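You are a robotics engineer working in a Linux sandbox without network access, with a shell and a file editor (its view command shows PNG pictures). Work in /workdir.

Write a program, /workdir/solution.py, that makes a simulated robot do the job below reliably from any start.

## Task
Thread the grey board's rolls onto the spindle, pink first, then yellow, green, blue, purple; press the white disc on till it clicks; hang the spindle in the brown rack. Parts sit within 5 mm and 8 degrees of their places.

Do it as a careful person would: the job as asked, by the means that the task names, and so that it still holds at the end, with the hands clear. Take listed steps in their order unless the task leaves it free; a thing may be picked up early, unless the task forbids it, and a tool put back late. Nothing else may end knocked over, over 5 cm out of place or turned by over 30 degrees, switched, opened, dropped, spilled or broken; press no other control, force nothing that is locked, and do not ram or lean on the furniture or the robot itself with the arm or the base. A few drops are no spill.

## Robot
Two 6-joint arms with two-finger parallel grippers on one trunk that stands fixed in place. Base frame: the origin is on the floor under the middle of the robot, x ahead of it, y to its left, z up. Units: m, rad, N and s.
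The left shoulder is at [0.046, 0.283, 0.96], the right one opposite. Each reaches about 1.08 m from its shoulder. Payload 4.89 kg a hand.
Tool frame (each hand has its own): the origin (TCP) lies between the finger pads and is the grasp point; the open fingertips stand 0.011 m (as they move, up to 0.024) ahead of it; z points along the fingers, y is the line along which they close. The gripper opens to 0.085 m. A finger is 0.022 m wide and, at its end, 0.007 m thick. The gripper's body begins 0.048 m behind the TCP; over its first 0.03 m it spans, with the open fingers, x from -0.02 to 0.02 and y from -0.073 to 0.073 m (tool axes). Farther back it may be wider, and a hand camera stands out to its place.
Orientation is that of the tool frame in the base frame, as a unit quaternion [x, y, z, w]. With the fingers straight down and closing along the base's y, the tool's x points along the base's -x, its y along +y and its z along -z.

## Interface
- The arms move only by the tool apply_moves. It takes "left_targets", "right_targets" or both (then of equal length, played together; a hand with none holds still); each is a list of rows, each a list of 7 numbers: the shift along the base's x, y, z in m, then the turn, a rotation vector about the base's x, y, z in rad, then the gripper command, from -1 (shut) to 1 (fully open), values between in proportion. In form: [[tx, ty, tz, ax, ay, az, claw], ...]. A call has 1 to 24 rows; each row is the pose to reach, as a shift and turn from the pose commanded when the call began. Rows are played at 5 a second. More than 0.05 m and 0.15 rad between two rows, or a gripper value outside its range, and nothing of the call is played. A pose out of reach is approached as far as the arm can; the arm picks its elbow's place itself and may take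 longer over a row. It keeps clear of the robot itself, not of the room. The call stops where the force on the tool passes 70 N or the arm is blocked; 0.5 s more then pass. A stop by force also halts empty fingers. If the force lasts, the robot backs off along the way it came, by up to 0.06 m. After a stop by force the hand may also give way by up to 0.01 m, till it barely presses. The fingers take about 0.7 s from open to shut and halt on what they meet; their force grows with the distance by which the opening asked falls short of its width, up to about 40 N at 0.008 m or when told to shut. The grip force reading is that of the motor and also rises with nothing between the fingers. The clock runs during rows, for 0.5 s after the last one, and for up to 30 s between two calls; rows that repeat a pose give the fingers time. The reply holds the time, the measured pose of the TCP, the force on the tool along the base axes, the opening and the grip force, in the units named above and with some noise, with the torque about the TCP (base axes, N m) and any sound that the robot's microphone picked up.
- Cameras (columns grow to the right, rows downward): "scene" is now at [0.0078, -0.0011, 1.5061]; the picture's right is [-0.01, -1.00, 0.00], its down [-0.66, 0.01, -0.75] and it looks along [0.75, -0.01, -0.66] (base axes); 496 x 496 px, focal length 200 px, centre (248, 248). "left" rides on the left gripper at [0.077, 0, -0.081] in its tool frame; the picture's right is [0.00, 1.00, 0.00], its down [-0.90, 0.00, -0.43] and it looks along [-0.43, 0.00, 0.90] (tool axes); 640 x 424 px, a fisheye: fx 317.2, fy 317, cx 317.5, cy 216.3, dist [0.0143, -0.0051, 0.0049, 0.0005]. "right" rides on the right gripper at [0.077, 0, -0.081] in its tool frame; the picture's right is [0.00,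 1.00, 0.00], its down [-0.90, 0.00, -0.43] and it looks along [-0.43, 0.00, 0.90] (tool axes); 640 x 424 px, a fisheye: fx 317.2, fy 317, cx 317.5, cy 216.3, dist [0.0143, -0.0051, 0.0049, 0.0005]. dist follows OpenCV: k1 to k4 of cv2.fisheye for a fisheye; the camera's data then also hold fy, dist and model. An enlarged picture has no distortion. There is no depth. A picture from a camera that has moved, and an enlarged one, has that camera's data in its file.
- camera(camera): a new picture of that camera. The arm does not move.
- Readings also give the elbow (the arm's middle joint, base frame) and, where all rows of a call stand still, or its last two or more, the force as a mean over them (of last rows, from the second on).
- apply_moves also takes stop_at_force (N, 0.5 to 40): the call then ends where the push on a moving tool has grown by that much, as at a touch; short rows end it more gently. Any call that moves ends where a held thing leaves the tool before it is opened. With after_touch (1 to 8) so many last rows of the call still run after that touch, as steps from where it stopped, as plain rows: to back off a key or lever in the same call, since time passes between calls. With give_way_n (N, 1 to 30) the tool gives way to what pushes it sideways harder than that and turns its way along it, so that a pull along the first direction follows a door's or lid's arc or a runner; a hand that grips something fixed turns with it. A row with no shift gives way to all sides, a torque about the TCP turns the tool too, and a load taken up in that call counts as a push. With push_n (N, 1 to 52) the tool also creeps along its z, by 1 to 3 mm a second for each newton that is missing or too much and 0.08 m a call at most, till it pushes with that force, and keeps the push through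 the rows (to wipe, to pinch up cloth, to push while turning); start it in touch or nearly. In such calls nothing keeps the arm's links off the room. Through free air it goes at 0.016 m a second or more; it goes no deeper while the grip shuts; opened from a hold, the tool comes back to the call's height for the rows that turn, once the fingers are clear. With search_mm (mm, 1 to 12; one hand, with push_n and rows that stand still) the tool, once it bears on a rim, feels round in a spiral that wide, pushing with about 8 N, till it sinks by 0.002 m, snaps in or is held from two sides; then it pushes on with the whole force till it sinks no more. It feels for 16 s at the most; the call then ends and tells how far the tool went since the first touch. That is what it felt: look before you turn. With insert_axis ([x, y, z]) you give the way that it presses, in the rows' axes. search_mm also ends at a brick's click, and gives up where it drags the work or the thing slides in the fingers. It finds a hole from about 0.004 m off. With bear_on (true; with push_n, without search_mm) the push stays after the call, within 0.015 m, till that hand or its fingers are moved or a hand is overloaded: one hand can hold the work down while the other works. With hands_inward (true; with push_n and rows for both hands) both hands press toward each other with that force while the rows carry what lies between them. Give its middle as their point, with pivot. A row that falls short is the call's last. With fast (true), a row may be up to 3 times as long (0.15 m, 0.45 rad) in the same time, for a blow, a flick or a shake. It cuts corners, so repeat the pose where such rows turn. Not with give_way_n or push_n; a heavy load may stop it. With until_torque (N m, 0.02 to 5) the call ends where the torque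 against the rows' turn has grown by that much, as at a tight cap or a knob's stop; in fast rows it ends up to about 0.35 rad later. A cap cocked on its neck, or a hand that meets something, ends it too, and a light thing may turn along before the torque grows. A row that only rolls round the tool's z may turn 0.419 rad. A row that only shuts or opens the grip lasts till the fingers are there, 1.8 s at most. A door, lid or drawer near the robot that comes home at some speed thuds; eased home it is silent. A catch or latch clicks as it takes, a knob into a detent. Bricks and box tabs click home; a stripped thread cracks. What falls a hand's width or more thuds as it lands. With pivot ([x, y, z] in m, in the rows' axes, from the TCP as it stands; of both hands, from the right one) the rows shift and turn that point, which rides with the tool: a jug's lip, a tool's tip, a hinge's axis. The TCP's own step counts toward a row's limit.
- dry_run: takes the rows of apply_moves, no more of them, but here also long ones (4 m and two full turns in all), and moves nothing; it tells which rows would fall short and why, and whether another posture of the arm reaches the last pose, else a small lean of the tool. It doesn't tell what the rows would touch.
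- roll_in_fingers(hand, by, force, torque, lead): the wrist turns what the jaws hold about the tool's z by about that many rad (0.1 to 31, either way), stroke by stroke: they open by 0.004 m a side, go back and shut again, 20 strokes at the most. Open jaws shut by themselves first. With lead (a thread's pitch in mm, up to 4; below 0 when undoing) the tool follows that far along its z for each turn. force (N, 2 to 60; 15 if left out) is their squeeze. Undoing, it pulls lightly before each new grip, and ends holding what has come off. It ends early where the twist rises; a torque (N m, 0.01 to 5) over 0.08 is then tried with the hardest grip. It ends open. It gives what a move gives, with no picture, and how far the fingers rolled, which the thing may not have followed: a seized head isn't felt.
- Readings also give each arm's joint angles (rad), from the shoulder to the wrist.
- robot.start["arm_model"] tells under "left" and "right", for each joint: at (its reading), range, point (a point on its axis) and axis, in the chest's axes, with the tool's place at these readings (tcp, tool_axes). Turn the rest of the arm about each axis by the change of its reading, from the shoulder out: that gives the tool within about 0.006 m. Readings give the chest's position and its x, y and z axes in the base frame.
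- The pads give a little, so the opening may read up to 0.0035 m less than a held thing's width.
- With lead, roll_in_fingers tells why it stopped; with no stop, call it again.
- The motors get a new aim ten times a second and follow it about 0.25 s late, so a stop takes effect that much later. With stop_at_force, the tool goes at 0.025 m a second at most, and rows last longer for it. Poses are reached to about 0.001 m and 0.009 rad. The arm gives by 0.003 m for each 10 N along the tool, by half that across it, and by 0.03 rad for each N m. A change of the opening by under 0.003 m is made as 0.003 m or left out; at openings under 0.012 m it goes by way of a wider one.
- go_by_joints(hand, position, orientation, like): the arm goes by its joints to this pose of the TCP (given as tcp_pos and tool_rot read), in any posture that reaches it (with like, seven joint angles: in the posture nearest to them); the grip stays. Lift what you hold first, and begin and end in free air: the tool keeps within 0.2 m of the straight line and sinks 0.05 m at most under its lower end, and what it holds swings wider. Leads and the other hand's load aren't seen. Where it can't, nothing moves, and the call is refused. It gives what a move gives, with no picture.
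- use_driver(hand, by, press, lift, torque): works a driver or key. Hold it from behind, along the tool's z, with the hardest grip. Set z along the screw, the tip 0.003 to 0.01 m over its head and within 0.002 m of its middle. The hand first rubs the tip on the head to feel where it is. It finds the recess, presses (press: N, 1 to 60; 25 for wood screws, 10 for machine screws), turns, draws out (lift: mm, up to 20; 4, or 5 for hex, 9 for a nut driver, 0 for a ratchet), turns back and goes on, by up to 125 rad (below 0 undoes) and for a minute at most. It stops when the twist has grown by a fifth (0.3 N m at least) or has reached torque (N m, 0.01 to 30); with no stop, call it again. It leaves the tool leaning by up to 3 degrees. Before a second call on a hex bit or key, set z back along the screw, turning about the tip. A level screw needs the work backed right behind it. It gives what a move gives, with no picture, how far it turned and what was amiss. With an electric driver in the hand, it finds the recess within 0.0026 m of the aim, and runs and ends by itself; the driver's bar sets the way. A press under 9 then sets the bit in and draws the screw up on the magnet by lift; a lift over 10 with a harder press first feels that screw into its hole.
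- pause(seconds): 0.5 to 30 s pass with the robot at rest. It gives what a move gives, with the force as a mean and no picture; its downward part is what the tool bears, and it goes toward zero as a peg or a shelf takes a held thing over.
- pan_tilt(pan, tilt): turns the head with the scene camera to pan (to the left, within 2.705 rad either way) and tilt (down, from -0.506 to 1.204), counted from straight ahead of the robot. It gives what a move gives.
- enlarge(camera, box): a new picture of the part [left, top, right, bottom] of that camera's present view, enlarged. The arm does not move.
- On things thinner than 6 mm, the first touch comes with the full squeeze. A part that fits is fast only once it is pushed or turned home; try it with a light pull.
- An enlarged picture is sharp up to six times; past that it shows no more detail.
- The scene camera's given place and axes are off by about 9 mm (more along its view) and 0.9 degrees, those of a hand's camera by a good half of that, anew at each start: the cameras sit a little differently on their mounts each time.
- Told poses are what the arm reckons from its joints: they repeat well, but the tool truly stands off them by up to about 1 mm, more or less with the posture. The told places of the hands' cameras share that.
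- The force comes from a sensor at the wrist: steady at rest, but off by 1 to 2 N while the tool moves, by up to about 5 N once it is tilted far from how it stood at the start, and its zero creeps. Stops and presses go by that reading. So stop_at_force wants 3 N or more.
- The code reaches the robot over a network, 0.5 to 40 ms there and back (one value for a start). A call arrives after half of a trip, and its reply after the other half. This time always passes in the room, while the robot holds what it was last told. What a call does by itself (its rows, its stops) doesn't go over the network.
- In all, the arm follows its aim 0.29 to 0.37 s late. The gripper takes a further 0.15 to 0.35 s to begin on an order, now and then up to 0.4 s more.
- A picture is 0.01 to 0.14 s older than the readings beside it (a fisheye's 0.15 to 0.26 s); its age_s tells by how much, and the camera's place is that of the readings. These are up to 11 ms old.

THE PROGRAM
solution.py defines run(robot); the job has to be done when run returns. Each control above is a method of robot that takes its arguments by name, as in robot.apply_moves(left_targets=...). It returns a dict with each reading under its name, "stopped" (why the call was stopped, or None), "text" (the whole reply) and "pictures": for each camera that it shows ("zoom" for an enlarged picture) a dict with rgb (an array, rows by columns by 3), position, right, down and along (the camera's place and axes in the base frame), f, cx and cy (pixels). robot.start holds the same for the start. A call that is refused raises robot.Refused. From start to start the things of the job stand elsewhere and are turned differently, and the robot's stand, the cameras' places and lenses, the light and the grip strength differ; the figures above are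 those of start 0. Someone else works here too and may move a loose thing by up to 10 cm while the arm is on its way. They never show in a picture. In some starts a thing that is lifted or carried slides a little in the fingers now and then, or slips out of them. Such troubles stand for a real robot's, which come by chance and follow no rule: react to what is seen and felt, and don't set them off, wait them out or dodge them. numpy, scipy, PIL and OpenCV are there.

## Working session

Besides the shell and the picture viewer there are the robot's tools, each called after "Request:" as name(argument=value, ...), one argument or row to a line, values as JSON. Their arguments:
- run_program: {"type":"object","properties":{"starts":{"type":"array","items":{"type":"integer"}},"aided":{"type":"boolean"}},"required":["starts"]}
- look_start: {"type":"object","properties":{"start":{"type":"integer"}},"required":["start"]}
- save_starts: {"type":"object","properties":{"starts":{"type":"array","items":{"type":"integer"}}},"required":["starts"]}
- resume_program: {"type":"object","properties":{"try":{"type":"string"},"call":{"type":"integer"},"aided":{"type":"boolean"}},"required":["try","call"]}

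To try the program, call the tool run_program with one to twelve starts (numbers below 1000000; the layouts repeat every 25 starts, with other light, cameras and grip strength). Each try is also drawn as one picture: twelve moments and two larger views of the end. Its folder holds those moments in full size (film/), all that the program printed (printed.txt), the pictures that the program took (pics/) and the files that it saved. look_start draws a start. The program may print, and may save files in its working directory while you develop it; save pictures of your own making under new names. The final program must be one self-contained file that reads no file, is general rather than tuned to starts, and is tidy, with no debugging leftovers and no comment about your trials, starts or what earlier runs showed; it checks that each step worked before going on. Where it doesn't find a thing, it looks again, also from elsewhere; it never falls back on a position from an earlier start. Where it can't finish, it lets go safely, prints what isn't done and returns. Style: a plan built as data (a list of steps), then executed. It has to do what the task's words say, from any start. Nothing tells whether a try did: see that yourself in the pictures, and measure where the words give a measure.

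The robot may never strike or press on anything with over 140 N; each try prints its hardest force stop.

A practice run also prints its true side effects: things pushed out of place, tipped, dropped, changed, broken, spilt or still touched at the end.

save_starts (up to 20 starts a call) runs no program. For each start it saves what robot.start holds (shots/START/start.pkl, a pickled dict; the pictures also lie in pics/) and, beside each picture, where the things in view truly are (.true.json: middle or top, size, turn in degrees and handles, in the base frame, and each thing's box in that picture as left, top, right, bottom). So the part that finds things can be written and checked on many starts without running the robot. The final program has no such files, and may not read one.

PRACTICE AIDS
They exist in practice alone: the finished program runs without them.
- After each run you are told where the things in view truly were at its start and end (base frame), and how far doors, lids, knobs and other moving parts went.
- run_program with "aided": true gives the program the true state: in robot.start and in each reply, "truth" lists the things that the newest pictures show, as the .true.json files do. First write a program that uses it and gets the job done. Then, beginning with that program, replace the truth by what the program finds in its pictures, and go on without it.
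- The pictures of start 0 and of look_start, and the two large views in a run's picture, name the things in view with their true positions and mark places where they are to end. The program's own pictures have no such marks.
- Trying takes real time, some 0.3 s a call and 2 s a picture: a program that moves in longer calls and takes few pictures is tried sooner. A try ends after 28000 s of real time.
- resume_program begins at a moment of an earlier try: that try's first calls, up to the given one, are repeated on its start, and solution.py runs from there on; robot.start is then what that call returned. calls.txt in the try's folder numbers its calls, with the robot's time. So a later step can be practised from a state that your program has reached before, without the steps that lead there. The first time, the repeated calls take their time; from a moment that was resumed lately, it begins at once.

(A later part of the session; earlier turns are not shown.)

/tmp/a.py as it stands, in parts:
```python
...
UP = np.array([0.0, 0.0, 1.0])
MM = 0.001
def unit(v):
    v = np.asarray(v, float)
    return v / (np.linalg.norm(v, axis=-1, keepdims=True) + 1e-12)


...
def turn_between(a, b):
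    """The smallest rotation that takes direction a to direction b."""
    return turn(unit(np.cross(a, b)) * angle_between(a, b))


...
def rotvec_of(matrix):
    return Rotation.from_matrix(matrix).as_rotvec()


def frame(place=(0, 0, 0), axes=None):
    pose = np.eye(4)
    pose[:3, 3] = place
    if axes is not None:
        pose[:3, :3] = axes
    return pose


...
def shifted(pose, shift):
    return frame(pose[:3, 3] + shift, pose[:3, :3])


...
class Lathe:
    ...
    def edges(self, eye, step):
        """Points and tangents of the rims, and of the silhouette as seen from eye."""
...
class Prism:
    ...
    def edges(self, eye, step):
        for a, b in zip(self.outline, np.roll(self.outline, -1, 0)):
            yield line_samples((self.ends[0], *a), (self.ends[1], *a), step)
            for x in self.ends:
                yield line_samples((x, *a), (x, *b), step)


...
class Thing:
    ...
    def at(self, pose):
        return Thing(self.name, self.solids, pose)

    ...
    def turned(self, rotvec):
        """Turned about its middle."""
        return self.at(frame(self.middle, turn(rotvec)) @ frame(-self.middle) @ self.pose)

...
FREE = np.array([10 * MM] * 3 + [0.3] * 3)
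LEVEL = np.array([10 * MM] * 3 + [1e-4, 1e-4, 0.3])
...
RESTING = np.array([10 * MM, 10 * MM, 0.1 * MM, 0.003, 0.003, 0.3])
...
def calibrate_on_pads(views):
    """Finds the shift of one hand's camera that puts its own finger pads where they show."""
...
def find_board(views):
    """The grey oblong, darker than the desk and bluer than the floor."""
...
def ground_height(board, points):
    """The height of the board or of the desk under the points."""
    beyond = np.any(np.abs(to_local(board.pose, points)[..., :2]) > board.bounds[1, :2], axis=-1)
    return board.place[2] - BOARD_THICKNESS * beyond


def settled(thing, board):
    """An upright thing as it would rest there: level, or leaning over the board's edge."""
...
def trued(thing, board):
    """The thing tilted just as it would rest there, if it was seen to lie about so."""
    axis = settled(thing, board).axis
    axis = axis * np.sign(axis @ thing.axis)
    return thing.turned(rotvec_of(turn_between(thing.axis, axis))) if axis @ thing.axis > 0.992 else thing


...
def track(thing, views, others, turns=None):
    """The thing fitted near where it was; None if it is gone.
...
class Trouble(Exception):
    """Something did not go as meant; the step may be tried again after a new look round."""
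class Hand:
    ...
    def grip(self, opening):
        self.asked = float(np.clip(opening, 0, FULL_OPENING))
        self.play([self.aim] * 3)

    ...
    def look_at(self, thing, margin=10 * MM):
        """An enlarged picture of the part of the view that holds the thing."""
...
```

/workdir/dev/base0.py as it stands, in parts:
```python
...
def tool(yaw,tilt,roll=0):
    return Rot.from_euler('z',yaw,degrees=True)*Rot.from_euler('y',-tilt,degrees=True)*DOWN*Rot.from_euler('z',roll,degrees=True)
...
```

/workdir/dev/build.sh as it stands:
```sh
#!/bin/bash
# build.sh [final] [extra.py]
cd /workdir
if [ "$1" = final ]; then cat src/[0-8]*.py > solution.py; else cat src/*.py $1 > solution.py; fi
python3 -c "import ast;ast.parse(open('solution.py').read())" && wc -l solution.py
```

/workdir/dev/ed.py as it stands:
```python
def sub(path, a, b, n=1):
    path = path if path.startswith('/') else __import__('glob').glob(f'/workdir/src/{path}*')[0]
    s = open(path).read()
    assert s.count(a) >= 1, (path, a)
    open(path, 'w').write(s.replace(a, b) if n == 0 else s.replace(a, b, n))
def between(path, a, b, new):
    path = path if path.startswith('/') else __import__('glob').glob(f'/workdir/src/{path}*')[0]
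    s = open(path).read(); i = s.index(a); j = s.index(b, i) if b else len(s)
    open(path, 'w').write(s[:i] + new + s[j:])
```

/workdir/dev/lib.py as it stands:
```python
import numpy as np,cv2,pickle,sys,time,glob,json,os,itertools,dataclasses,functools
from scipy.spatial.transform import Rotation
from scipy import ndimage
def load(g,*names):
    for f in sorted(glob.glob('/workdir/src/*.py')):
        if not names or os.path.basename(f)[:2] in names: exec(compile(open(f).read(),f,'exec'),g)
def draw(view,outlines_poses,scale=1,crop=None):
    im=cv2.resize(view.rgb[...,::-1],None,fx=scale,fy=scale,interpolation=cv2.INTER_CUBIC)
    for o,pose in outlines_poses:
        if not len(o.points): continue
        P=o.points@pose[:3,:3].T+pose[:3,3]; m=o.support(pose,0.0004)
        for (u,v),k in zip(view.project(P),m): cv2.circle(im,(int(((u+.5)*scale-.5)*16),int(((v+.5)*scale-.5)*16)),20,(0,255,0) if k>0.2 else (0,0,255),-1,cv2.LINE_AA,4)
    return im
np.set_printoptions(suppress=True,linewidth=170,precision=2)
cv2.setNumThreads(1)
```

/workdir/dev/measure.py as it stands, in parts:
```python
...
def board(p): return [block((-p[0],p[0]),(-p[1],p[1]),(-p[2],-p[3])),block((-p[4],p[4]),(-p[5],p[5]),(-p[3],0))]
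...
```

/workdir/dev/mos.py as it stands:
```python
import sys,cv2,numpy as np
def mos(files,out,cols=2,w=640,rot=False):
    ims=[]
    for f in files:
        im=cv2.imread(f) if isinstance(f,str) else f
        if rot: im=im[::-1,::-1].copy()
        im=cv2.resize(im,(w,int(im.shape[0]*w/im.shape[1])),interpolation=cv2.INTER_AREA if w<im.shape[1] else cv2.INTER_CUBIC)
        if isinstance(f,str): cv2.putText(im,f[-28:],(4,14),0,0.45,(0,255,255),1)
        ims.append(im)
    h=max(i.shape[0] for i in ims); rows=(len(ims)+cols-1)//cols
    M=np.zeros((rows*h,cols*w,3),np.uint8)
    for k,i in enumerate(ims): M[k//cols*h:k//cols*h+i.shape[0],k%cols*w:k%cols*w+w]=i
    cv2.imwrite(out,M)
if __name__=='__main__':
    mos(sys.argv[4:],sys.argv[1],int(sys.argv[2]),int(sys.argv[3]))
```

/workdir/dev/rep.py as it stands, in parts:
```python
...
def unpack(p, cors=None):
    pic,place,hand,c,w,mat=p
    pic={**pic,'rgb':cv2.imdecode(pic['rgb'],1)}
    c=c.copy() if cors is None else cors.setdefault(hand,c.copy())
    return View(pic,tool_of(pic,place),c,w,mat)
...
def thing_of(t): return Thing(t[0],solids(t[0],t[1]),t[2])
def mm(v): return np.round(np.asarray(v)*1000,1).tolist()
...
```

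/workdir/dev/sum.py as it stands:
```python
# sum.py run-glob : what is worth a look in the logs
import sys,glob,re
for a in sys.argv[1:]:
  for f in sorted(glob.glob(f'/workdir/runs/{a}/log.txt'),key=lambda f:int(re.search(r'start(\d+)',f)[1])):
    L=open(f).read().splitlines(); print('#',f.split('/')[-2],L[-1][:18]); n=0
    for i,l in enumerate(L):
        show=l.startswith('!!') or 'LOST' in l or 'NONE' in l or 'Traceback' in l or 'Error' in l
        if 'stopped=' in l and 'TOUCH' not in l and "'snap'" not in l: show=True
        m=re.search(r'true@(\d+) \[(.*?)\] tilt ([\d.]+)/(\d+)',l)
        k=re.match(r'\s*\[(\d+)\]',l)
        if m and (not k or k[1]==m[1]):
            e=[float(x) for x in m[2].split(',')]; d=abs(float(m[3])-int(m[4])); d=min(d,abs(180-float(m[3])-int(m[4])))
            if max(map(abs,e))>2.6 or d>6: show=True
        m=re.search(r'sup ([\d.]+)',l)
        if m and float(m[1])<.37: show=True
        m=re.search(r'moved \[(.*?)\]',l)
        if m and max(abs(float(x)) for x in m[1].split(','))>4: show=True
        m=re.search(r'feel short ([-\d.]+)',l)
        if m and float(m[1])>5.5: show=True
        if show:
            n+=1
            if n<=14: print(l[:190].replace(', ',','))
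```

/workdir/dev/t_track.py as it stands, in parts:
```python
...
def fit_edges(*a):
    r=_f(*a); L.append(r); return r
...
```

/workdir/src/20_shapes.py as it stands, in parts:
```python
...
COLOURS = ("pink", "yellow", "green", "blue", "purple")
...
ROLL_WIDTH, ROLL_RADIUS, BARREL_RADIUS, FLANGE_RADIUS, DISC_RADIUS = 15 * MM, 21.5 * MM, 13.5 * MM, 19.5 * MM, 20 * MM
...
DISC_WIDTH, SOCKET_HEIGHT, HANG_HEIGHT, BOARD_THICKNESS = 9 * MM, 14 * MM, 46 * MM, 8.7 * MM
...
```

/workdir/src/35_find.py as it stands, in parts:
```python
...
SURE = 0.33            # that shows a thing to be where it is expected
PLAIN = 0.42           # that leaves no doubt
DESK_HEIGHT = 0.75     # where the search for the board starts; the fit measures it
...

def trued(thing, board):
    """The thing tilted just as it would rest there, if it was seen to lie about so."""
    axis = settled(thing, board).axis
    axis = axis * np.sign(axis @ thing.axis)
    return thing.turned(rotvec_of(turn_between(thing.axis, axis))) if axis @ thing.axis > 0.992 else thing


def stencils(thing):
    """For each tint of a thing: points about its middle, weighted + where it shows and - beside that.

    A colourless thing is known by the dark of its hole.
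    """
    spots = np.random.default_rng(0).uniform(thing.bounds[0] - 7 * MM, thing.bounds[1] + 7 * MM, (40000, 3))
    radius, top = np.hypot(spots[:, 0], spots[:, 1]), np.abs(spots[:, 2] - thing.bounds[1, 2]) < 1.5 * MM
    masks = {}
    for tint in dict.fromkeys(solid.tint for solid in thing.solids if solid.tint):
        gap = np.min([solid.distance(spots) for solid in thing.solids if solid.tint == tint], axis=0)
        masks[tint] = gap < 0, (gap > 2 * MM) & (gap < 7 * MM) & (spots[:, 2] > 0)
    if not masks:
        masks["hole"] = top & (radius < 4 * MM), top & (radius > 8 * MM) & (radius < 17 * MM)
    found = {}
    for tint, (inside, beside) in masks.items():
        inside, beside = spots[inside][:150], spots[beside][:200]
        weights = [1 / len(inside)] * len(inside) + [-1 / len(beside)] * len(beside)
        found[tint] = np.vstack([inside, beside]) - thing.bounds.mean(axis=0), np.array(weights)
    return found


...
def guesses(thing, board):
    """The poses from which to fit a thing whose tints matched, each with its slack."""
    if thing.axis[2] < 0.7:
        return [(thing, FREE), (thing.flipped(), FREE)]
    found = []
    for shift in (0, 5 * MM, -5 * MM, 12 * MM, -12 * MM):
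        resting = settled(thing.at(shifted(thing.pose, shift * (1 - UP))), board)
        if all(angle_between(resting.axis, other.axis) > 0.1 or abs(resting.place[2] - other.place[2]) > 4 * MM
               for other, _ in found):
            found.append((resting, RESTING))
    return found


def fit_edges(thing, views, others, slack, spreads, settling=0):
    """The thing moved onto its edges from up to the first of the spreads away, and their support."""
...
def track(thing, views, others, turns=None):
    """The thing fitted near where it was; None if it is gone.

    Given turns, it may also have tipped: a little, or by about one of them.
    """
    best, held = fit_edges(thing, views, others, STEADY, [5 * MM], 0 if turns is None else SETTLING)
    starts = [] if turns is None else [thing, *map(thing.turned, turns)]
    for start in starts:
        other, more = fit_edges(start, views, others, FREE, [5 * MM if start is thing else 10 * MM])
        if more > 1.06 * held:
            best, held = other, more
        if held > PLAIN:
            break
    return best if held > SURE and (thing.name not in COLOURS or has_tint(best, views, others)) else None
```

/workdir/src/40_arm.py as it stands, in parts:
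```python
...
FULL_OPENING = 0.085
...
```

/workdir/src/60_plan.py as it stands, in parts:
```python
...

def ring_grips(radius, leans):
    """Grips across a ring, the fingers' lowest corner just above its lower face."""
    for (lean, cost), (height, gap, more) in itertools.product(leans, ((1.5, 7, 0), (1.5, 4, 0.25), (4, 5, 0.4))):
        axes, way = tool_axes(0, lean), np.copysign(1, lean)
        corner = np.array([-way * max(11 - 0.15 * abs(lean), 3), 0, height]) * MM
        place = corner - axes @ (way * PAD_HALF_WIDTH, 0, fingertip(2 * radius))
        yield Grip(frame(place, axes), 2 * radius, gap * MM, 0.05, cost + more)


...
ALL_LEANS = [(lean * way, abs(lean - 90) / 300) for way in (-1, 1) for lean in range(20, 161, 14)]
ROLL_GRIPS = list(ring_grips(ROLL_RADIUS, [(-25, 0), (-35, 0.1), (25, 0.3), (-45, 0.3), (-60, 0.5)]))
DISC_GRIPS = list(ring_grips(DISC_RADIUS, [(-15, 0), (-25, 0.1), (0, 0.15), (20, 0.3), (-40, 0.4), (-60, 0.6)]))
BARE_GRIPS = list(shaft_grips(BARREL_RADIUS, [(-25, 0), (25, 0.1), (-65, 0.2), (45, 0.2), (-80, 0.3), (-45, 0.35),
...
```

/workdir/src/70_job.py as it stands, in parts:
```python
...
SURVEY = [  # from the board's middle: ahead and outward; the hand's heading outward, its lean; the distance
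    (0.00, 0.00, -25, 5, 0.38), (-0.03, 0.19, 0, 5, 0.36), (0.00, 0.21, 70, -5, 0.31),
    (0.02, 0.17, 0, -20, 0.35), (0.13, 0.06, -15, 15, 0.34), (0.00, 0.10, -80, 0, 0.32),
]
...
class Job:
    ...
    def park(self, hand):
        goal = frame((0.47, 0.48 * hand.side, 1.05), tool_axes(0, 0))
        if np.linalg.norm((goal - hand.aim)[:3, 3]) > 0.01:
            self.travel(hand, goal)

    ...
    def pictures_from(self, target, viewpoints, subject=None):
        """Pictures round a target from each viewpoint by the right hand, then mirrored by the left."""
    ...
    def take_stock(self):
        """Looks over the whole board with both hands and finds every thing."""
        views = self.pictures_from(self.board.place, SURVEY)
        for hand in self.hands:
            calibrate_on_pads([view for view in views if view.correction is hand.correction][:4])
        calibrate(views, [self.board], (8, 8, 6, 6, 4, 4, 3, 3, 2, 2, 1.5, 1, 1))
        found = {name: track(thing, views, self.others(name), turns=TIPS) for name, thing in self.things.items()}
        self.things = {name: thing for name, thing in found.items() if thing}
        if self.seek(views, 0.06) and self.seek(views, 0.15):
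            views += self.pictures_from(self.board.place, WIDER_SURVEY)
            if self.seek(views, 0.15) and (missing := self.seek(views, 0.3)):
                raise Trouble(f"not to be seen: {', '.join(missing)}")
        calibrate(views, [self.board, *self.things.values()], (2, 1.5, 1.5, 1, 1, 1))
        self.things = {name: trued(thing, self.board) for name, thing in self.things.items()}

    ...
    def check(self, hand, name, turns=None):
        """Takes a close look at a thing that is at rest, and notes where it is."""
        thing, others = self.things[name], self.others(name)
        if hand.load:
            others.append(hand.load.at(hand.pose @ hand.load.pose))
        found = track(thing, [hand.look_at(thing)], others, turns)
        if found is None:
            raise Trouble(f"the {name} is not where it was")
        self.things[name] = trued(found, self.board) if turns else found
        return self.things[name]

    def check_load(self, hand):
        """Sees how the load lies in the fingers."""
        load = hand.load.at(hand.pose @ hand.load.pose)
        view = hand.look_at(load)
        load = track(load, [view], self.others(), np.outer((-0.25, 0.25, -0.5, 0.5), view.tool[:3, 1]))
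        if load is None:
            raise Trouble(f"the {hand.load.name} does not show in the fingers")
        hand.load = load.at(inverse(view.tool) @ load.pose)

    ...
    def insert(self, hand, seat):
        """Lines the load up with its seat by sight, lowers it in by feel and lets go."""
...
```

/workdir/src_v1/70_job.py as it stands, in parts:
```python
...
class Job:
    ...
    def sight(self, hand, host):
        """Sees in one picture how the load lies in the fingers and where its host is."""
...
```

```bash
cd /workdir; cat dev/t_track.py; python3 dev/mos.py /tmp/m.jpg 3 520 runs/015_start14/dbg_12_spindle.jpg runs/015_start14/dbg_22_spindle.jpg runs/015_start14/dbg_40_yellow.jpg; sed -n '/== .*disc on/,/== .*press/p' runs/015_start20/log.txt | grep -v 'track#.*n[12] moved \[-\?0\.., -\?0\.., -\?0\..\]' | cut -c1-150 | head -20
```

```text
from rep import *
from multiprocessing import Pool
_f=fit_edges; L=[]
def fit_edges(*a):
    r=_f(*a); L.append(r); return r
import rep; rep.fit_edges=fit_edges
TIPS = [(0.3, 0, 0), (-0.3, 0, 0), (0, 0.3, 0), (0, -0.3, 0)]
def one(f):
    D=pickle.load(open(f,'rb')); out=[]
    for n,p,ths,a,k,tr in D['tracks']:
        if tr is None: continue
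        T=[thing_of(t) for t in ths]; v=unpack(p); L.clear()
        turns=k.get('turns', a[0] if a and np.ndim(a[0])==2 else None)
        r=track(T[0],[v],T[2:],turns)
        t,h=([x for x in L if x[0] is r] or [max(L,key=lambda x:x[1])])[0]
        e=t.middle-tr[1]['centre']; ti=np.degrees(angle_between(t.axis,UP))
        out.append((f.split('/')[-2],n,t.name,round(h,2),mm(e),round(ti,1),tr[1]['tilt'],r is not None,[round(x[1],2) for x in L]))
    return out
if __name__=='__main__':
    fs=[f for a in sys.argv[1:] for f in sorted(glob.glob(f'/workdir/runs/{a}*/dbg.pkl'))]
    with Pool(2) as p: R=sum(p.map(one,fs),[])
    for r in R:
        if not r[7] or r[3]<.42 or np.linalg.norm(r[4])>2.2 or abs(r[5]-r[6])>2.5: print(*r)
    E=np.array([r[4] for r in R]); print(len(R),'mean',E.mean(0),'sd',E.std(0))
== [185] set the white disc on
  grasp disc right lean -15 cost 0.40
  [190] grip right 50.0 -> 49.6 0.1N
  [195] feel short 0.8 off [0.8, 0.3, 0.6] F [-0.4, -0.5, -1.1]
  [196] grip right 32.0 -> 29.3 4.0N
  [197] grip right 50.0 -> 50.3 0.0N
!! [198] TROUBLE the fingers did not close on the disc
  [224] track#30 disc sup 0.56 n2 moved [-1.0, -0.4, 0.8] turned 1.1 true@224 [0.2, -0.7, 0.9] tilt 1.1/0 
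  [224] track#31 socket sup 0.43 n2 moved [0.9, 0.4, 2.0] turned 1.7  
== [224] set the white disc on
  grasp disc left lean -15 cost 0.00
  [225] grip left 54.0 -> 52.4 0.1N
  [232] feel short 0.2 off [-0.2, 0.3, 0.1] F [0.7, 0.5, -0.8]
  [233] grip left 32.0 -> 38.8 22.3N
  [240] apply_moves stopped=stopped in row 8 (left hand): TOUCH; the com {}
  [240] feel short 3.0 off [0.0, -0.1, 3.0] F [0.8, 0.1, 0.2]
  [241] grip left 47.8 -> 48.1 0.0N
  [243] track#36 disc sup 0.57 n1 moved [0.1, -0.3, 1.3] turned 0.0 true@243 [-0.3, 0.2, -0.7] tilt 0.0/0 
== [243] press the disc till it clicks
```

View /tmp/m.jpg

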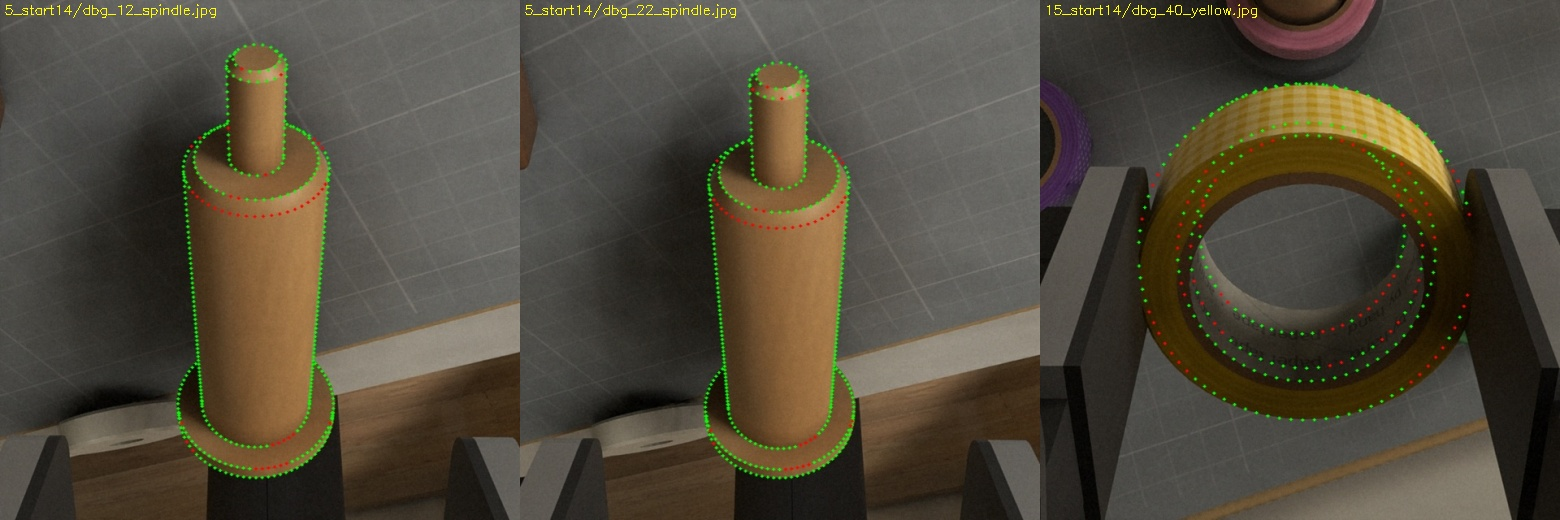

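```bash
cd /workdir; export OMP_NUM_THREADS=1 OPENBLAS_NUM_THREADS=1; python3 - <<'E'
import sys; sys.path.insert(0,'dev')
from ed import *
between('35','def trued','def stencils','''def trued(thing, board, sight=UP):
    """A thing seen to lie about as the ground would bear it, laid just so by a shift along the line of sight."""
    axis = settled(thing, board).axis
    axis = axis * np.sign(axis @ thing.axis)
    if axis @ thing.axis > 0.992:
        thing = thing.turned(rotvec_of(turn_between(thing.axis, axis)))
    points = thing.edges(thing.middle + UP, MM)[0]
    gap = np.min(points[:, 2] - ground_height(board, points))
    if abs(gap) > 3 * MM or sight[2] < 0.4 or thing.name == "spindle" and abs(thing.axis[2]) > 0.9:
        return thing
    return thing.at(shifted(thing.pose, -gap * sight / sight[2]))


''')
sub('35','''            found.append((resting, RESTING))
    return found
''','''            found.append((resting, RESTING))
    if thing.name in COLOURS or thing.name == "disc":
        found.append((thing.at(frame(found[0][0].place + 12 * MM * UP)), LEVEL))
    return found
''')
sub('35','''    """The poses from which to fit a thing whose tints matched, each with its slack."""''','''    """The poses from which to fit a thing whose tints matched, each with its slack. A ring may lie on something."""''')
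between('35','    starts = [] if turns is None','    return best if held','''    starts = [] if turns is None else [thing, *map(thing.turned, turns)]
    if turns is not None and 0.6 < thing.axis[2] < 0.95:
        starts.append(thing.turned(rotvec_of(turn_between(thing.axis, UP))))
    for start in starts:
        other, more = fit_edges(start, views, others, FREE, [5 * MM if start is thing else 10 * MM])
        if more > 1.06 * held:
            best, held = other, more
        if held > PERFECT:
            break
''')
sub('35','PLAIN = 0.42           # that leaves no doubt','PLAIN = 0.42           # that leaves no doubt what it is\nPERFECT = 0.56         # or how it lies')
between('70','        found = track(thing, [hand.look_at(thing)], others, turns)','    def check_load','''        view = hand.look_at(thing)
        found = track(thing, [view], others, turns)
        if found is None:
            raise Trouble(f"the {name} is not where it was")
        self.things[name] = trued(found, self.board, unit(view.eye - found.middle)) if turns else found
        return self.things[name]

''')
sub('60','def ring_grips(radius, leans):','def ring_grips(radius, width, leans):')
sub('60','''    for (lean, cost), (height, gap, more) in itertools.product(leans, ((1.5, 7, 0), (1.5, 4, 0.25), (4, 5, 0.4))):''','''    fits = (1.5, 7, 0), (1.5, 4, 0.25), (0.26 * width / MM, 5, 0.4)
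    for (lean, cost), (height, gap, more) in itertools.product(leans, fits):''')
sub('60','ring_grips(ROLL_RADIUS, [','ring_grips(ROLL_RADIUS, ROLL_WIDTH, [')
sub('60','DISC_GRIPS = list(ring_grips(DISC_RADIUS, [(-15, 0), (-25, 0.1), (0, 0.15), (20, 0.3), (-40, 0.4), (-60, 0.6)]))','''DISC_GRIPS = list(ring_grips(DISC_RADIUS, DISC_WIDTH, [(-15, 0), (-25, 0.1), (0, 0.15), (20, 0.3), (-40, 0.4),
                                                       (-60, 0.6)]))''')
E
dev/build.sh; cat dev/t_one.py | head -30; cd dev; python3 t_track.py 015 014_start1 014_start2[48]| tail -32
```

```text
1636 solution.py
# t_one.py run:name ...
from t_find import *
def prep(f):
    C={'left':np.zeros(7),'right':np.zeros(7)}
    if f.endswith('log.pkl'):
        Lg,T=pickle.load(open(f,'rb')); T={short(n):t for n,t in T.items() if short(n)}
        V=[View(l['pic'],tool_of(l['pic'],l['pos']),C[l['hand']],l['w']) for l in Lg if l['tag']=='survey']
    else:
        D=pickle.load(open(f,'rb')); V=[unpack(p,C) for p in [s for s in D['surveys'] if len(s)>=9][0]]; T=D['first']
    for h in C: calibrate_on_pads([v for v in V if v.correction is C[h]][:4])
    b=find_board(V); calibrate(V,[b],[8,8,6,6,4,4,3,3,2,2,1.5,1,1])
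    for v in V: v.balance(b)
    return V,b,T
_m=match_tints; M=[]
def mt(*a):
    for x in _m(*a): M.append(x); yield x
rep.match_tints=mt
def case(a):
    r,n=a.split(':'); f=(glob.glob(f'/workdir/runs/{r}/log.pkl')+glob.glob(f'/workdir/runs/{r}/dbg.pkl'))[0]; V,b,T=prep(f); tr=T[n]; c=np.array(tr['centre'])
    L.clear(); M.clear(); t=(search(Thing(n,SHAPES[n],np.eye(4)),V,b,[],0.06) or [[None]])[0][0]
    o=f"{a} true {c} yaw {tr['yaw']} tilt {tr['tilt']} local {mm(to_local(b.pose,c))}\n"
    o+='  tints '+str([(mm(x.middle-c),round(np.degrees(np.arctan2(x.pose[1,0],x.pose[0,0])))) for x in M if np.linalg.norm(x.middle-c)<.04][:3])+f' of {len(M)}\n'
    near=sorted([x for x in L if np.linalg.norm(x[0].middle-c)<.04],key=lambda x:-x[1])
    o+='  fits '+str([(round(h,2),mm(x.middle-c),round(np.degrees(angle_between(x.axis,UP)))) for x,h in near[:4]])
    th=Thing(n,SHAPES[n],np.eye(4)); s=settled(th.at(frame(c-th.middle,turn(UP*np.radians(tr['yaw'])))),b); ft,h=fe(s,V,[],RESTING,[.005],SETTLING)
    o+=f"\n  from truth: settled {mm(s.middle-c)} tilt {np.degrees(angle_between(s.axis,UP)):.0f} -> {h:.2f} {mm(ft.middle-c)}"
    ims=[crop(v,c,.9*np.ptp(th.bounds,axis=0).max()+.01,things=[t or (near[0][0] if near else ft)]) for v in V if v.shows(v.project(c[None]))[0]]
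    return o,(ims+[np.zeros((260,260,3),np.uint8)]*6)[:6]
if __name__=='__main__':
    with Pool(2) as p: R=p.map(case,sys.argv[1:],1)
015_start14 12 spindle 0.57 [3.6, -1.6, 2.7] 95.3 95 True [0.57, 0.57]
015_start28 26 disc 0.57 [-2.1, -1.6, -1.7] 1.3 0 True [0.57, 0.57]
015_start28 28 disc 0.6 [-1.8, -1.3, -0.9] 0.0 0 True [0.6]
014_start24 13 green 0.07 [-51.8, -50.6, 10.3] 24.5 0 False [0.04, 0.04, 0.06, 0.07, 0.07, 0.06, 0.06]
014_start24 21 green 0.67 [0.2, -0.3, -0.1] 3.4 0 True [0.67, 0.67]
014_start24 45 spindle 0.56 [2.0, 0.9, 1.5] 1.1 0 True [0.56, 0.56, 0.43, 0.43, 0.3, 0.45]
014_start28 37 spindle 0.6 [2.0, -0.9, 1.1] 0.8 0 True [0.6, 0.6]
014_start28 38 spindle 0.51 [8.6, -0.3, 2.2] 3.3 0 True [0.47, 0.51, 0.34, 0.3, 0.35, 0.39]
014_start28 40 rack 0.56 [1.6, -1.6, 0.1] 0.0 0 True [0.56]
014_start28 41 spindle 0.56 [0.2, -2.0, 1.4] 90.0 90 True [0.56]
312 mean [-0.09 -0.41 -0.02] sd [3.05 2.91 0.99]
```

```bash
cd /workdir/dev; cat > t_x.py <<'E'
from rep import *
D=pickle.load(open('/workdir/runs/015_start14/dbg.pkl','rb'))
for n,p,ths,a,k,tr in D['tracks']:
    if n in (2,12,22):
        v=unpack(p); print(n,mm(v.tool[:3,3]),mm(v.eye),v.focal.round(),mm(v.correction),{q:p[0][q] for q in p[0] if q in('age_s',)},tr[1]['centre'], mm(thing_of(ths[0]).middle), mm(thing_of(ths[1]).middle))
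E
python3 t_x.py; sed -n '101,107p' ../runs/015_start14/calls.txt
```

```text
2 [771.6, -382.5, 826.8] [682.6, -336.9, 843.0] [1009. 1009.] [-1.2, 4.3, 9.6, 1.0, 3.3, -2.7, -1.4] {'age_s': 0.217} [0.798, -0.384, 0.775] [800.6, -384.1, 776.2] [797.6, -384.1, 775.8]
12 [840.5, -371.6, 859.9] [935.1, -414.6, 891.9] [1079. 1079.] [-2.5, 2.4, 2.4, -6.2, 7.3, -3.1, 15.7] {'age_s': 0.204} [0.792, -0.348, 0.775] [791.9, -348.2, 775.6] [795.6, -349.6, 777.7]
22 [840.3, -371.8, 859.6] [928.5, -413.2, 888.9] [1031. 1031.] [-1.3, 4.2, 9.2, 0.4, 3.6, -3.5, -0.2] {'age_s': 0.202} [0.792, -0.348, 0.775] [792.2, -348.2, 775.0] [792.3, -348.5, 776.1]
101 269.4 s apply_moves
102 271.3 s apply_moves
103 276.9 s apply_moves
104 280.6 s apply_moves
105 282.7 s apply_moves
106 282.7 s enlarge
107 285.0 s apply_moves
```

```bash
cd /workdir; python3 - <<'E'
import sys; sys.path.insert(0,'dev')
from ed import *
sub('70','''        views = self.pictures_from(self.board.place, SURVEY)
        for hand in self.hands:
            calibrate_on_pads([view for view in views if view.correction is hand.correction][:4])
''','''        for hand in self.hands:
            if hand.asked < FULL_OPENING:
                self.park(hand)
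                hand.grip(FULL_OPENING)
        views = self.pictures_from(self.board.place, SURVEY)
        for hand in self.hands:
            calibrate_on_pads([view for view in views if view.correction is hand.correction][:4])
        self.board = find_board(views) or self.board
''')
E
dev/build.sh
```

```text
1641 solution.py
```

Request:
run_program(
  starts=[0,14,20,4,5,6],
  aided=true,
)

```text
start 0: the program ran to its end; ended at 713 s after 283 calls; force stops 0; side effects: none; picture: runs/021_start0/film.png
truly, at the start (base frame, m): walnut tape rack middle [0.881, -0.114, 0.791], turned 92.0 degrees; wooden spindle middle [1.062, -0.05, 0.766], turned 75.0 degrees; pink washi roll middle [0.816, 0.188, 0.766], turned -2.0 degrees; yellow washi roll middle [0.979, -0.296, 0.765], turned -82.0 degrees; green washi roll middle [0.792, 0.091, 0.766], turned -64.0 degrees; blue washi roll middle [0.748, -0.045, 0.766], turned 141.0 degrees; purple washi roll middle [0.774, -0.128, 0.766], turned -24.0 degrees; end disc middle [0.972, -0.173, 0.762], turned 9.0 degrees; grey craft board middle [0.848, -0.082, 0.761], turned -88.0 degrees
truly, at the end (base frame, m): walnut tape rack middle [0.881, -0.114, 0.791], turned 92.0 degrees; wooden spindle middle [0.881, -0.115, 0.805], turned -178.0 degrees; pink washi roll middle [0.882, -0.148, 0.804], turned 2.0 degrees; yellow washi roll middle [0.882, -0.133, 0.804], turned 2.0 degrees; green washi roll middle [0.882, -0.116, 0.804], turned -178.0 degrees; blue washi roll middle [0.881, -0.101, 0.804], turned -178.0 degrees; purple washi roll middle [0.88, -0.086, 0.804], turned 2.0 degrees; end disc middle [0.88, -0.074, 0.805], turned 2.0 degrees
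truly, parts that move: bead page marker turns from -100 (shut) to 100 (open) degrees: 0.4 at the start, 0.4 to 0.4 on the way, 0.4 at the end; bead page marker turns from -100 (shut) to 100 (open) degrees: 0.4 at the start, 0.4 to 0.4 on the way, 0.4 at the end; bead page marker turns from -100 (shut) to 100 (open) degrees: 0.4 at the start, 0.4 to 0.4 on the way, 0.4 at the end; squared page turns from 0 (shut) to 180 (open) degrees: 180 at the start, 180 to 180 on the way, 180 at the end; journal front cover turns from 0 (shut) to 180 (open) degrees: 180 at the start, 180 to 180 on the way, 180 at the end
thread the pink roll: the fingers did not close on the pink
done

start 14: the program ran to its end; ended at 791 s after 329 calls; force stops 0; side effects: none; picture: runs/021_start14/film.png
truly, at the start (base frame, m): walnut tape rack middle [0.907, -0.282, 0.791], turned 62.0 degrees; wooden spindle middle [1.052, -0.167, 0.766], turned 89.0 degrees; pink washi roll middle [0.732, 0.066, 0.766], turned 73.0 degrees; yellow washi roll middle [0.95, -0.407, 0.766], turned 126.0 degrees; green washi roll middle [0.778, -0.15, 0.766], turned -27.0 degrees; blue washi roll middle [0.765, -0.473, 0.766], turned -120.0 degrees; purple washi roll middle [0.848, -0.03, 0.766], turned -9.0 degrees; end disc middle [0.732, -0.275, 0.763], turned -69.0 degrees; grey craft board middle [0.85, -0.199, 0.761], turned -89.0 degrees
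truly, at the end (base frame, m): walnut tape rack middle [0.907, -0.282, 0.791], turned 62.0 degrees; wooden spindle middle [0.907, -0.283, 0.805], turned 152.0 degrees; pink washi roll middle [0.891, -0.313, 0.804], turned 152.0 degrees; yellow washi roll middle [0.898, -0.3, 0.804], turned 152.0 degrees; green washi roll middle [0.906, -0.285, 0.804], turned -28.0 degrees; blue washi roll middle [0.913, -0.271, 0.804], turned 152.0 degrees; purple washi roll middle [0.921, -0.258, 0.804], turned -28.0 degrees; end disc middle [0.926, -0.247, 0.805], turned 152.0 degrees
truly, parts that move: bead page marker turns from -100 (shut) to 100 (open) degrees: 0.4 at the start, 0.4 to 0.4 on the way, 0.4 at the end; bead page marker turns from -100 (shut) to 100 (open) degrees: 0.4 at the start, 0.4 to 0.4 on the way, 0.4 at the end; bead page marker turns from -100 (shut) to 100 (open) degrees: 0.4 at the start, 0.4 to 0.4 on the way, 0.4 at the end; squared page turns from 0 (shut) to 180 (open) degrees: 180 at the start, 180 to 180 on the way, 180 at the end; journal front cover turns from 0 (shut) to 180 (open) degrees: 180 at the start, 180 to 180 on the way, 180 at the end
thread the yellow roll: the fingers did not close on the yellow
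hang the spindle in the rack: the spindle slipped out of the fingers
done

start 20: the program ran to its end; ended at 608 s after 245 calls; force stops 0; side effects: none; picture: runs/021_start20/film.png
truly, at the start (base frame, m): walnut tape rack middle [0.859, -0.161, 0.791], turned 122.0 degrees; wooden spindle middle [0.955, -0.06, 0.766], turned -112.0 degrees; pink washi roll middle [0.622, -0.093, 0.764], turned -81.0 degrees; yellow washi roll middle [0.749, -0.254, 0.766], turned -90.0 degrees; green washi roll middle [0.622, 0.072, 0.764], turned 102.0 degrees; blue washi roll middle [0.657, -0.296, 0.766], turned 55.0 degrees; purple washi roll middle [0.783, 0.178, 0.766], turned 105.0 degrees; end disc middle [0.724, -0.162, 0.763], turned -136.0 degrees; grey craft board middle [0.749, -0.102, 0.761], turned -90.0 degrees; double-sided tape roll middle [0.938, -0.438, 0.754], turned 177.0 degrees; wide script tape roll middle [0.975, -0.351, 0.77], turned -121.0 degrees; pen cap middle [0.899, 0.24, 0.756], turned -88.0 degrees
truly, at the end (base frame, m): walnut tape rack middle [0.859, -0.161, 0.791], turned 122.0 degrees; wooden spindle middle [0.859, -0.161, 0.805], turned 32.0 degrees; pink washi roll middle [0.876, -0.19, 0.804], turned -148.0 degrees; yellow washi roll middle [0.869, -0.177, 0.804], turned -148.0 degrees; green washi roll middle [0.86, -0.163, 0.804], turned 31.0 degrees; blue washi roll middle [0.852, -0.15, 0.804], turned 32.0 degrees; purple washi roll middle [0.843, -0.136, 0.804], turned -148.0 degrees; end disc middle [0.837, -0.126, 0.805], turned 32.0 degrees
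truly, parts that move: bead page marker turns from -100 (shut) to 100 (open) degrees: 0.4 at the start, 0.4 to 0.4 on the way, 0.4 at the end; bead page marker turns from -100 (shut) to 100 (open) degrees: 0.4 at the start, 0.4 to 0.4 on the way, 0.4 at the end; bead page marker turns from -100 (shut) to 100 (open) degrees: 0.4 at the start, 0.4 to 0.4 on the way, 0.4 at the end; squared page turns from 0 (shut) to 180 (open) degrees: 180 at the start, 180 to 180 on the way, 180 at the end; journal front cover turns from 0 (shut) to 180 (open) degrees: 180 at the start, 180 to 180 on the way, 180 at the end; checked page turns from 0 (shut) to 180 (open) degrees: -0 at the start, -0 to -0 on the way, -0 at the end
done

start 4: the program ran to its end; ended at 685 s after 274 calls; force stops 0; side effects: none; picture: runs/021_start4/film.png
truly, at the start (base frame, m): walnut tape rack middle [0.81, -0.097, 0.791], turned 170.0 degrees; wooden spindle middle [0.918, 0.071, 0.816], turned -89.0 degrees; pink washi roll middle [0.706, -0.059, 0.766], turned 170.0 degrees; yellow washi roll middle [0.846, -0.238, 0.766], turned 139.0 degrees; green washi roll middle [0.806, 0.105, 0.766], turned -6.0 degrees; blue washi roll middle [0.745, -0.208, 0.766], turned 178.0 degrees; purple washi roll middle [0.687, 0.096, 0.766], turned 6.0 degrees; end disc middle [0.923, -0.151, 0.761], turned -41.0 degrees; grey craft board middle [0.799, -0.048, 0.761], turned -91.0 degrees
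truly, at the end (base frame, m): walnut tape rack middle [0.81, -0.097, 0.791], turned 170.0 degrees; wooden spindle middle [0.81, -0.097, 0.805], turned 80.0 degrees; pink washi roll middle [0.844, -0.103, 0.804], turned -100.0 degrees; yellow washi roll middle [0.829, -0.1, 0.804], turned -100.0 degrees; green washi roll middle [0.811, -0.097, 0.804], turned -100.0 degrees; blue washi roll middle [0.796, -0.095, 0.804], turned 80.0 degrees; purple washi roll middle [0.782, -0.092, 0.804], turned 81.0 degrees; end disc middle [0.77, -0.09, 0.805], turned 80.0 degrees
truly, parts that move: bead page marker turns from -100 (shut) to 100 (open) degrees: 0.4 at the start, 0.4 to 0.4 on the way, 0.4 at the end; bead page marker turns from -100 (shut) to 100 (open) degrees: 0.4 at the start, 0.4 to 0.4 on the way, 0.4 at the end; bead page marker turns from -100 (shut) to 100 (open) degrees: 0.4 at the start, 0.4 to 0.4 on the way, 0.4 at the end; squared page turns from 0 (shut) to 180 (open) degrees: 180 at the start, 180 to 180 on the way, 180 at the end; journal front cover turns from 0 (shut) to 180 (open) degrees: 180 at the start, 180 to 180 on the way, 180 at the end
thread the blue roll: the blue is not where it was
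done

start 5: the program ran to its end; ended at 509 s after 216 calls; force stops 0; side effects: none; picture: runs/021_start5/film.png
truly, at the start (base frame, m): walnut tape rack middle [0.862, 0.097, 0.791], turned -70.0 degrees; wooden spindle middle [0.742, -0.055, 0.816], turned -72.0 degrees; pink washi roll middle [0.751, 0.139, 0.766], turned 163.0 degrees; yellow washi roll middle [0.676, -0.186, 0.765], turned 106.0 degrees; green washi roll middle [0.748, -0.123, 0.766], turned 91.0 degrees; blue washi roll middle [0.751, -0.265, 0.766], turned -8.0 degrees; purple washi roll middle [0.905, -0.059, 0.766], turned -177.0 degrees; end disc middle [0.684, 0.01, 0.762], turned -5.0 degrees; grey craft board middle [0.801, -0.132, 0.761], turned -92.0 degrees
truly, at the end (base frame, m): walnut tape rack middle [0.862, 0.097, 0.791], turned -70.0 degrees; wooden spindle middle [0.862, 0.097, 0.805], turned 20.0 degrees; pink washi roll middle [0.874, 0.065, 0.804], turned -160.0 degrees; yellow washi roll middle [0.869, 0.08, 0.804], turned 20.0 degrees; green washi roll middle [0.863, 0.096, 0.804], turned -160.0 degrees; blue washi roll middle [0.858, 0.11, 0.804], turned -160.0 degrees; purple washi roll middle [0.853, 0.125, 0.804], turned -160.0 degrees; end disc middle [0.848, 0.136, 0.805], turned -160.0 degrees
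truly, parts that move: bead page marker turns from -100 (shut) to 100 (open) degrees: 0.4 at the start, 0.4 to 0.4 on the way, 0.4 at the end; bead page marker turns from -100 (shut) to 100 (open) degrees: 0.4 at the start, 0.4 to 0.4 on the way, 0.4 at the end; bead page marker turns from -100 (shut) to 100 (open) degrees: 0.4 at the start, 0.4 to 0.4 on the way, 0.4 at the end; squared page turns from 0 (shut) to 180 (open) degrees: 180 at the start, 180 to 180 on the way, 180 at the end; journal front cover turns from 0 (shut) to 180 (open) degrees: 180 at the start, 180 to 180 on the way, 180 at the end
done

start 6: the program ran to its end; ended at 671 s after 263 calls; force stops 0; side effects: washi purple roll is still touched; picture: runs/021_start6/film.png
truly, at the start (base frame, m): walnut tape rack middle [0.864, -0.175, 0.791], turned 65.0 degrees; wooden spindle middle [0.738, -0.102, 0.816], turned 50.0 degrees; pink washi roll middle [0.632, 0.061, 0.764], turned 13.0 degrees; yellow washi roll middle [0.723, -0.204, 0.766], turned 175.0 degrees; green washi roll middle [0.853, -0.046, 0.766], turned -18.0 degrees; blue washi roll middle [0.627, -0.403, 0.766], turned -20.0 degrees; purple washi roll middle [0.824, 0.143, 0.766], turned 167.0 degrees; end disc middle [0.641, -0.233, 0.763], turned 76.0 degrees; grey craft board middle [0.753, -0.133, 0.761], turned -91.0 degrees; pen cap middle [0.899, 0.19, 0.756], turned -88.0 degrees; black journal pen middle [0.897, 0.244, 0.755], turned -88.0 degrees
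truly, at the end (base frame, m): walnut tape rack middle [0.855, -0.18, 0.791], turned 51.0 degrees; wooden spindle middle [0.872, -0.212, 0.802], turned 5.0 degrees; pink washi roll middle [0.866, -0.245, 0.796], turned 179.0 degrees; yellow washi roll middle [0.869, -0.23, 0.798], turned 6.0 degrees; green washi roll middle [0.871, -0.216, 0.8], turned -31.0 degrees; blue washi roll middle [0.874, -0.201, 0.803], turned 174.0 degrees; purple washi roll middle [0.878, -0.186, 0.807], turned -41.0 degrees; end disc middle [0.881, -0.173, 0.809], turned 163.0 degrees; curl of backing paper middle [0.966, -0.088, 0.753], its own corners [[0.995, -0.078, 0.75], [0.947, -0.115, 0.75], [0.947, -0.115, 0.756], [0.995, -0.078, 0.756]], 77% lying open; grey craft board middle [0.753, -0.133, 0.761], turned -91.0 degrees; torn length of washi tape middle [1.074, -0.143, 0.767], its own corners [[1.081, -0.113, 0.755], [1.098, -0.135, 0.755], [1.098, -0.135, 0.778], [1.081, -0.113, 0.778]], 19% lying open; vintage label tape roll middle [1.076, -0.142, 0.767], turned -88.0 degrees; squared page middle [1.105, -0.121, 0.754], turned to 180.0 degrees (shut 0.0, open 180.0); journal front cover middle [1.105, -0.12, 0.752], turned to 180.0 degrees (shut 0.0, open 180.0); checked page middle [1.108, -0.218, 0.757], turned to -0.0 degrees (shut 0.0, open 180.0); tea-stained page middle [1.108, -0.22, 0.756], turned to -0.0 degrees (shut 0.0, open 180.0)
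truly, parts that move: bead page marker turns from -100 (shut) to 100 (open) degrees: 0.4 at the start, 0.4 to 0.4 on the way, 0.4 at the end; bead page marker turns from -100 (shut) to 100 (open) degrees: 0.4 at the start, 0.4 to 0.4 on the way, 0.4 at the end; bead page marker turns from -100 (shut) to 100 (open) degrees: 0.4 at the start, 0.4 to 0.4 on the way, 0.4 at the end; squared page turns from 0 (shut) to 180 (open) degrees: 180 at the start, 180 to 180 on the way, 180 at the end; journal front cover turns from 0 (shut) to 180 (open) degrees: 180 at the start, 180 to 180 on the way, 180 at the end; checked page turns from 0 (shut) to 180 (open) degrees: -0 at the start, -0 to -0 on the way, -0 at the end; tea-stained page turns from 0 (shut) to 180 (open) degrees: -0 at the start, -0 to -0 on the way, -0 at the end
thread the pink roll: the pink slipped out of the fingers
hang the spindle in the rack: the spindle cannot be set down as it is held
hang the spindle in the rack: the spindle cannot be set down as it is held
hang the spindle in the rack: the spindle cannot be set down as it is held
hang the spindle in the rack: the spindle cannot be set down as it is held
hang the spindle in the rack: the spindle cannot be set down as it is held
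hang the spindle in the rack: the spindle cannot be set down as it is held
take the hands away: the spindle cannot be set down as it is held
take the hands away: the spindle cannot be set down as it is held
take the hands away: the spindle cannot be set down as it is held
take the hands away: the spindle cannot be set down as it is held
take the hands away: the spindle cannot be set down as it is held
take the hands away: the spindle cannot be set down as it is held
not done: hang the spindle in the rack
```

```bash
cd /workdir; python3 dev/sum.py '021_start*' | cut -c1-170
```

```text
# 021_start0 cpu 67 calls 283 [
  [47] feel short 10.3 off [0.2,-0.1,10.3] F [-0.1,0.7,0.2]
!! [81-82] SHIFT pink [42.0,-83.0,0.0] yaw -2.0 tilt 0
!! [85] TROUBLE the fingers did not close on the pink
  [115] track#9 pink sup 0.08 n6 moved [8.3,11.4,-6.9] turned 20.2 true@115 [-33.7,93.1,-6.8] tilt 20.2/0 LOST
# 021_start4 cpu 61 calls 274 [
  [125] feel short 43.0 off [-0.4,-0.2,43.0] F [-0.6,-0.4,2.3]
  [129] track#17 green sup 0.72 n2 moved [-5.0,-1.6,8.6] turned 0.9 true@129 [-0.4,-0.9,-1.4] tilt 0.7/1 
  [132] feel short 10.1 off [-0.1,0.2,10.1] F [-0.4,-0.5,1.4]
!! [140-141] SHIFT blue [10.0,-68.0,1.0] yaw 0.0 tilt 0
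!! [141-142] SHIFT blue [1.0,-3.0,0.0] yaw 0.0 tilt 0
  [142] track#20 blue sup 0.05 n6 moved [-6.2,-10.2,-15.1] turned 11.3 true@142 [-17.8,62.2,-16.8] tilt 11.3/0 LOST
!! [142] TROUBLE the blue is not where it was
!! [142-143] SHIFT blue [3.0,-23.0,-1.0] yaw -1.0 tilt 0
  [171] track#22 blue sup 0.02 n6 moved [9.9,-11.4,10.6] turned 21.4 true@171 [-4.7,83.9,9.9] tilt 21.4/0 LOST
# 021_start5 cpu 28 calls 216 [
# 021_start6 cpu 71 calls 263 [
  [78] apply_moves stopped=stopped in row 18 (left hand): the held thing left the tool; the commanded pose is now the measured one {}
!! [78] TROUBLE the pink slipped out of the fingers
  [259] track#41 spindle sup 0.46 n6 moved [-5.6,7.6,13.9] turned 22.8 true@259 [-5.3,31.2,34.5] tilt 67.8/64 
!! [260-261] SHIFT rack [-4.0,-6.0,0.0] yaw -7.0 tilt 0
!! [261-262] SHIFT rack [-3.0,0.0,1.0] yaw -6.0 tilt 1
  [262] feel short 15.8 off [9.4,3.4,15.8] F [-1.8,-2.5,-1.8]
!! [262-263] SHIFT rack [-2.0,1.0,-1.0] yaw -1.0 tilt 0
!! [263] TROUBLE the spindle cannot be set down as it is held
!! [263] TROUBLE the spindle cannot be set down as it is held
!! [263] TROUBLE the spindle cannot be set down as it is held
!! [263] TROUBLE the spindle cannot be set down as it is held
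!! [263] TROUBLE the spindle cannot be set down as it is held
!! [263] TROUBLE the spindle cannot be set down as it is held
!! [263] TROUBLE the spindle cannot be set down as it is held
# 021_start14 cpu 77 calls 329 [
  [52] feel short 9.8 off [0.6,-0.3,9.8] F [1.0,0.7,-0.3]
  [74] feel short 11.7 off [-0.3,-0.2,11.7] F [1.0,0.9,-0.8]
!! [109-110] SHIFT yellow [-77.0,8.0,0.0] yaw 8.0 tilt 0
!! [113] TROUBLE the fingers did not close on the yellow
  [147] track#15 yellow sup 0.11 n6 moved [-0.2,10.4,-6.6] turned 24.0 true@147 [76.6,1.6,-6.4] tilt 24.0/0 LOST
!! [232-233] SHIFT disc [0.0,2.0,0.0] yaw -1.0 tilt 26
  [271] apply_moves stopped=stopped in row 5 (right hand): the held thing left the tool; the commanded pose is now the measured one {}
!! [271] TROUBLE the spindle slipped out of the fingers
  [305] track#45 socket sup 0.36 n6 moved [0.0,-0.3,1.0] turned 2.6  
# 021_start20 cpu 40 calls 245 [
  [59] feel short 9.5 off [0.1,0.0,9.5] F [0.2,-0.8,0.1]
  [62] track#3 spindle sup 0.50 n6 moved [-4.4,-3.1,1.1] turned 1.9 true@62 [0.4,-0.2,1.2] tilt 95.8/95 
```

```bash
cd /workdir; sed -n '/== .*hang/,$p' runs/021_start6/log.txt | cut -c1-150 | head -12; sed -n '/== .*green/,/== .*blue/p' runs/021_start4/log.txt | cut -c1-150;  python3 dev/mos.py /tmp/m.jpg 4 400 runs/021_start6/dbg_4[012]*.jpg runs/021_start4/dbg_15*.jpg
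```

```text
== [246] hang the spindle in the rack
  grasp spindle right lean 60 cost 0.00
  [247] grip right 65.0 -> 64.8 0.1N
  [251] track#40 spindle sup 0.49 n1 moved [0.6, 0.2, -0.2] turned 0.0 true@251 [1.2, 0.8, 1.3] tilt 0.0/0 
  [253] feel short -0.2 off [-0.0, -0.6, -0.8] F [-2.9, -2.3, -1.7]
  [254] grip right 35.0 -> 42.8 50.7N
  [259] track#41 spindle sup 0.46 n6 moved [-5.6, 7.6, 13.9] turned 22.8 true@259 [-5.3, 31.2, 34.5] tilt 67.8/64 
  [260] track#42 rack sup 0.60 n1 moved [-0.6, -0.2, -1.1] turned 0.0 true@260 [0.5, 0.4, -0.8] tilt 0.0/0 
!! [260-261] SHIFT rack [-4.0, -6.0, 0.0] yaw -7.0 tilt 0
!! [261-262] SHIFT rack [-3.0, 0.0, 1.0] yaw -6.0 tilt 1
  [262] apply_moves stopped=stopped in row 12 (right hand): TOUCH; the c {}
  [262] feel short 15.8 off [9.4, 3.4, 15.8] F [-1.8, -2.5, -1.8]
== [105] thread the green roll
  grasp green left lean -25 cost 0.00
  [109] grip left 57.0 -> 57.3 0.0N
  [113] track#14 green sup 0.71 n2 moved [0.2, 0.1, -0.2] turned 0.3 true@113 [-0.4, 0.1, -0.9] tilt 0.3/0 
  [115] feel short -0.2 off [0.0, -0.0, -0.2] F [-0.7, 0.0, 1.3]
  [116] grip left 35.0 -> 42.8 39.1N
  [122] track#15 green sup 0.72 n2 moved [-1.7, -0.8, 3.7] turned 2.7 true@122 [-0.5, -0.1, -1.4] tilt 2.5/3 
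  [123] track#16 spindle sup 0.58 n1 moved [1.0, -1.2, 0.6] turned 0.0 true@123 [-0.6, -0.1, 0.5] tilt 0.0/0 
  [125] apply_moves stopped=stopped in row 11 (left hand): TOUCH; the co {}
  [125] feel short 43.0 off [-0.4, -0.2, 43.0] F [-0.6, -0.4, 2.3]
  [129] track#17 green sup 0.72 n2 moved [-5.0, -1.6, 8.6] turned 0.9 true@129 [-0.4, -0.9, -1.4] tilt 0.7/1 
  [130] track#18 spindle sup 0.63 n1 moved [0.2, -0.1, -0.5] turned 0.0 true@130 [-0.3, -0.2, -0.1] tilt 0.0/0 
  [132] apply_moves stopped=stopped in row 19 (left hand): TOUCH; the co {}
  [132] feel short 10.1 off [-0.1, 0.2, 10.1] F [-0.4, -0.5, 1.4]
  [133] grip left 51.4 -> 51.7 0.1N
  [135] track#19 green sup 0.72 n1 moved [0.3, -0.1, -0.6] turned 0.0 true@135 [-0.1, -0.3, -0.7] tilt 0.0/0 
== [135] thread the blue roll
```

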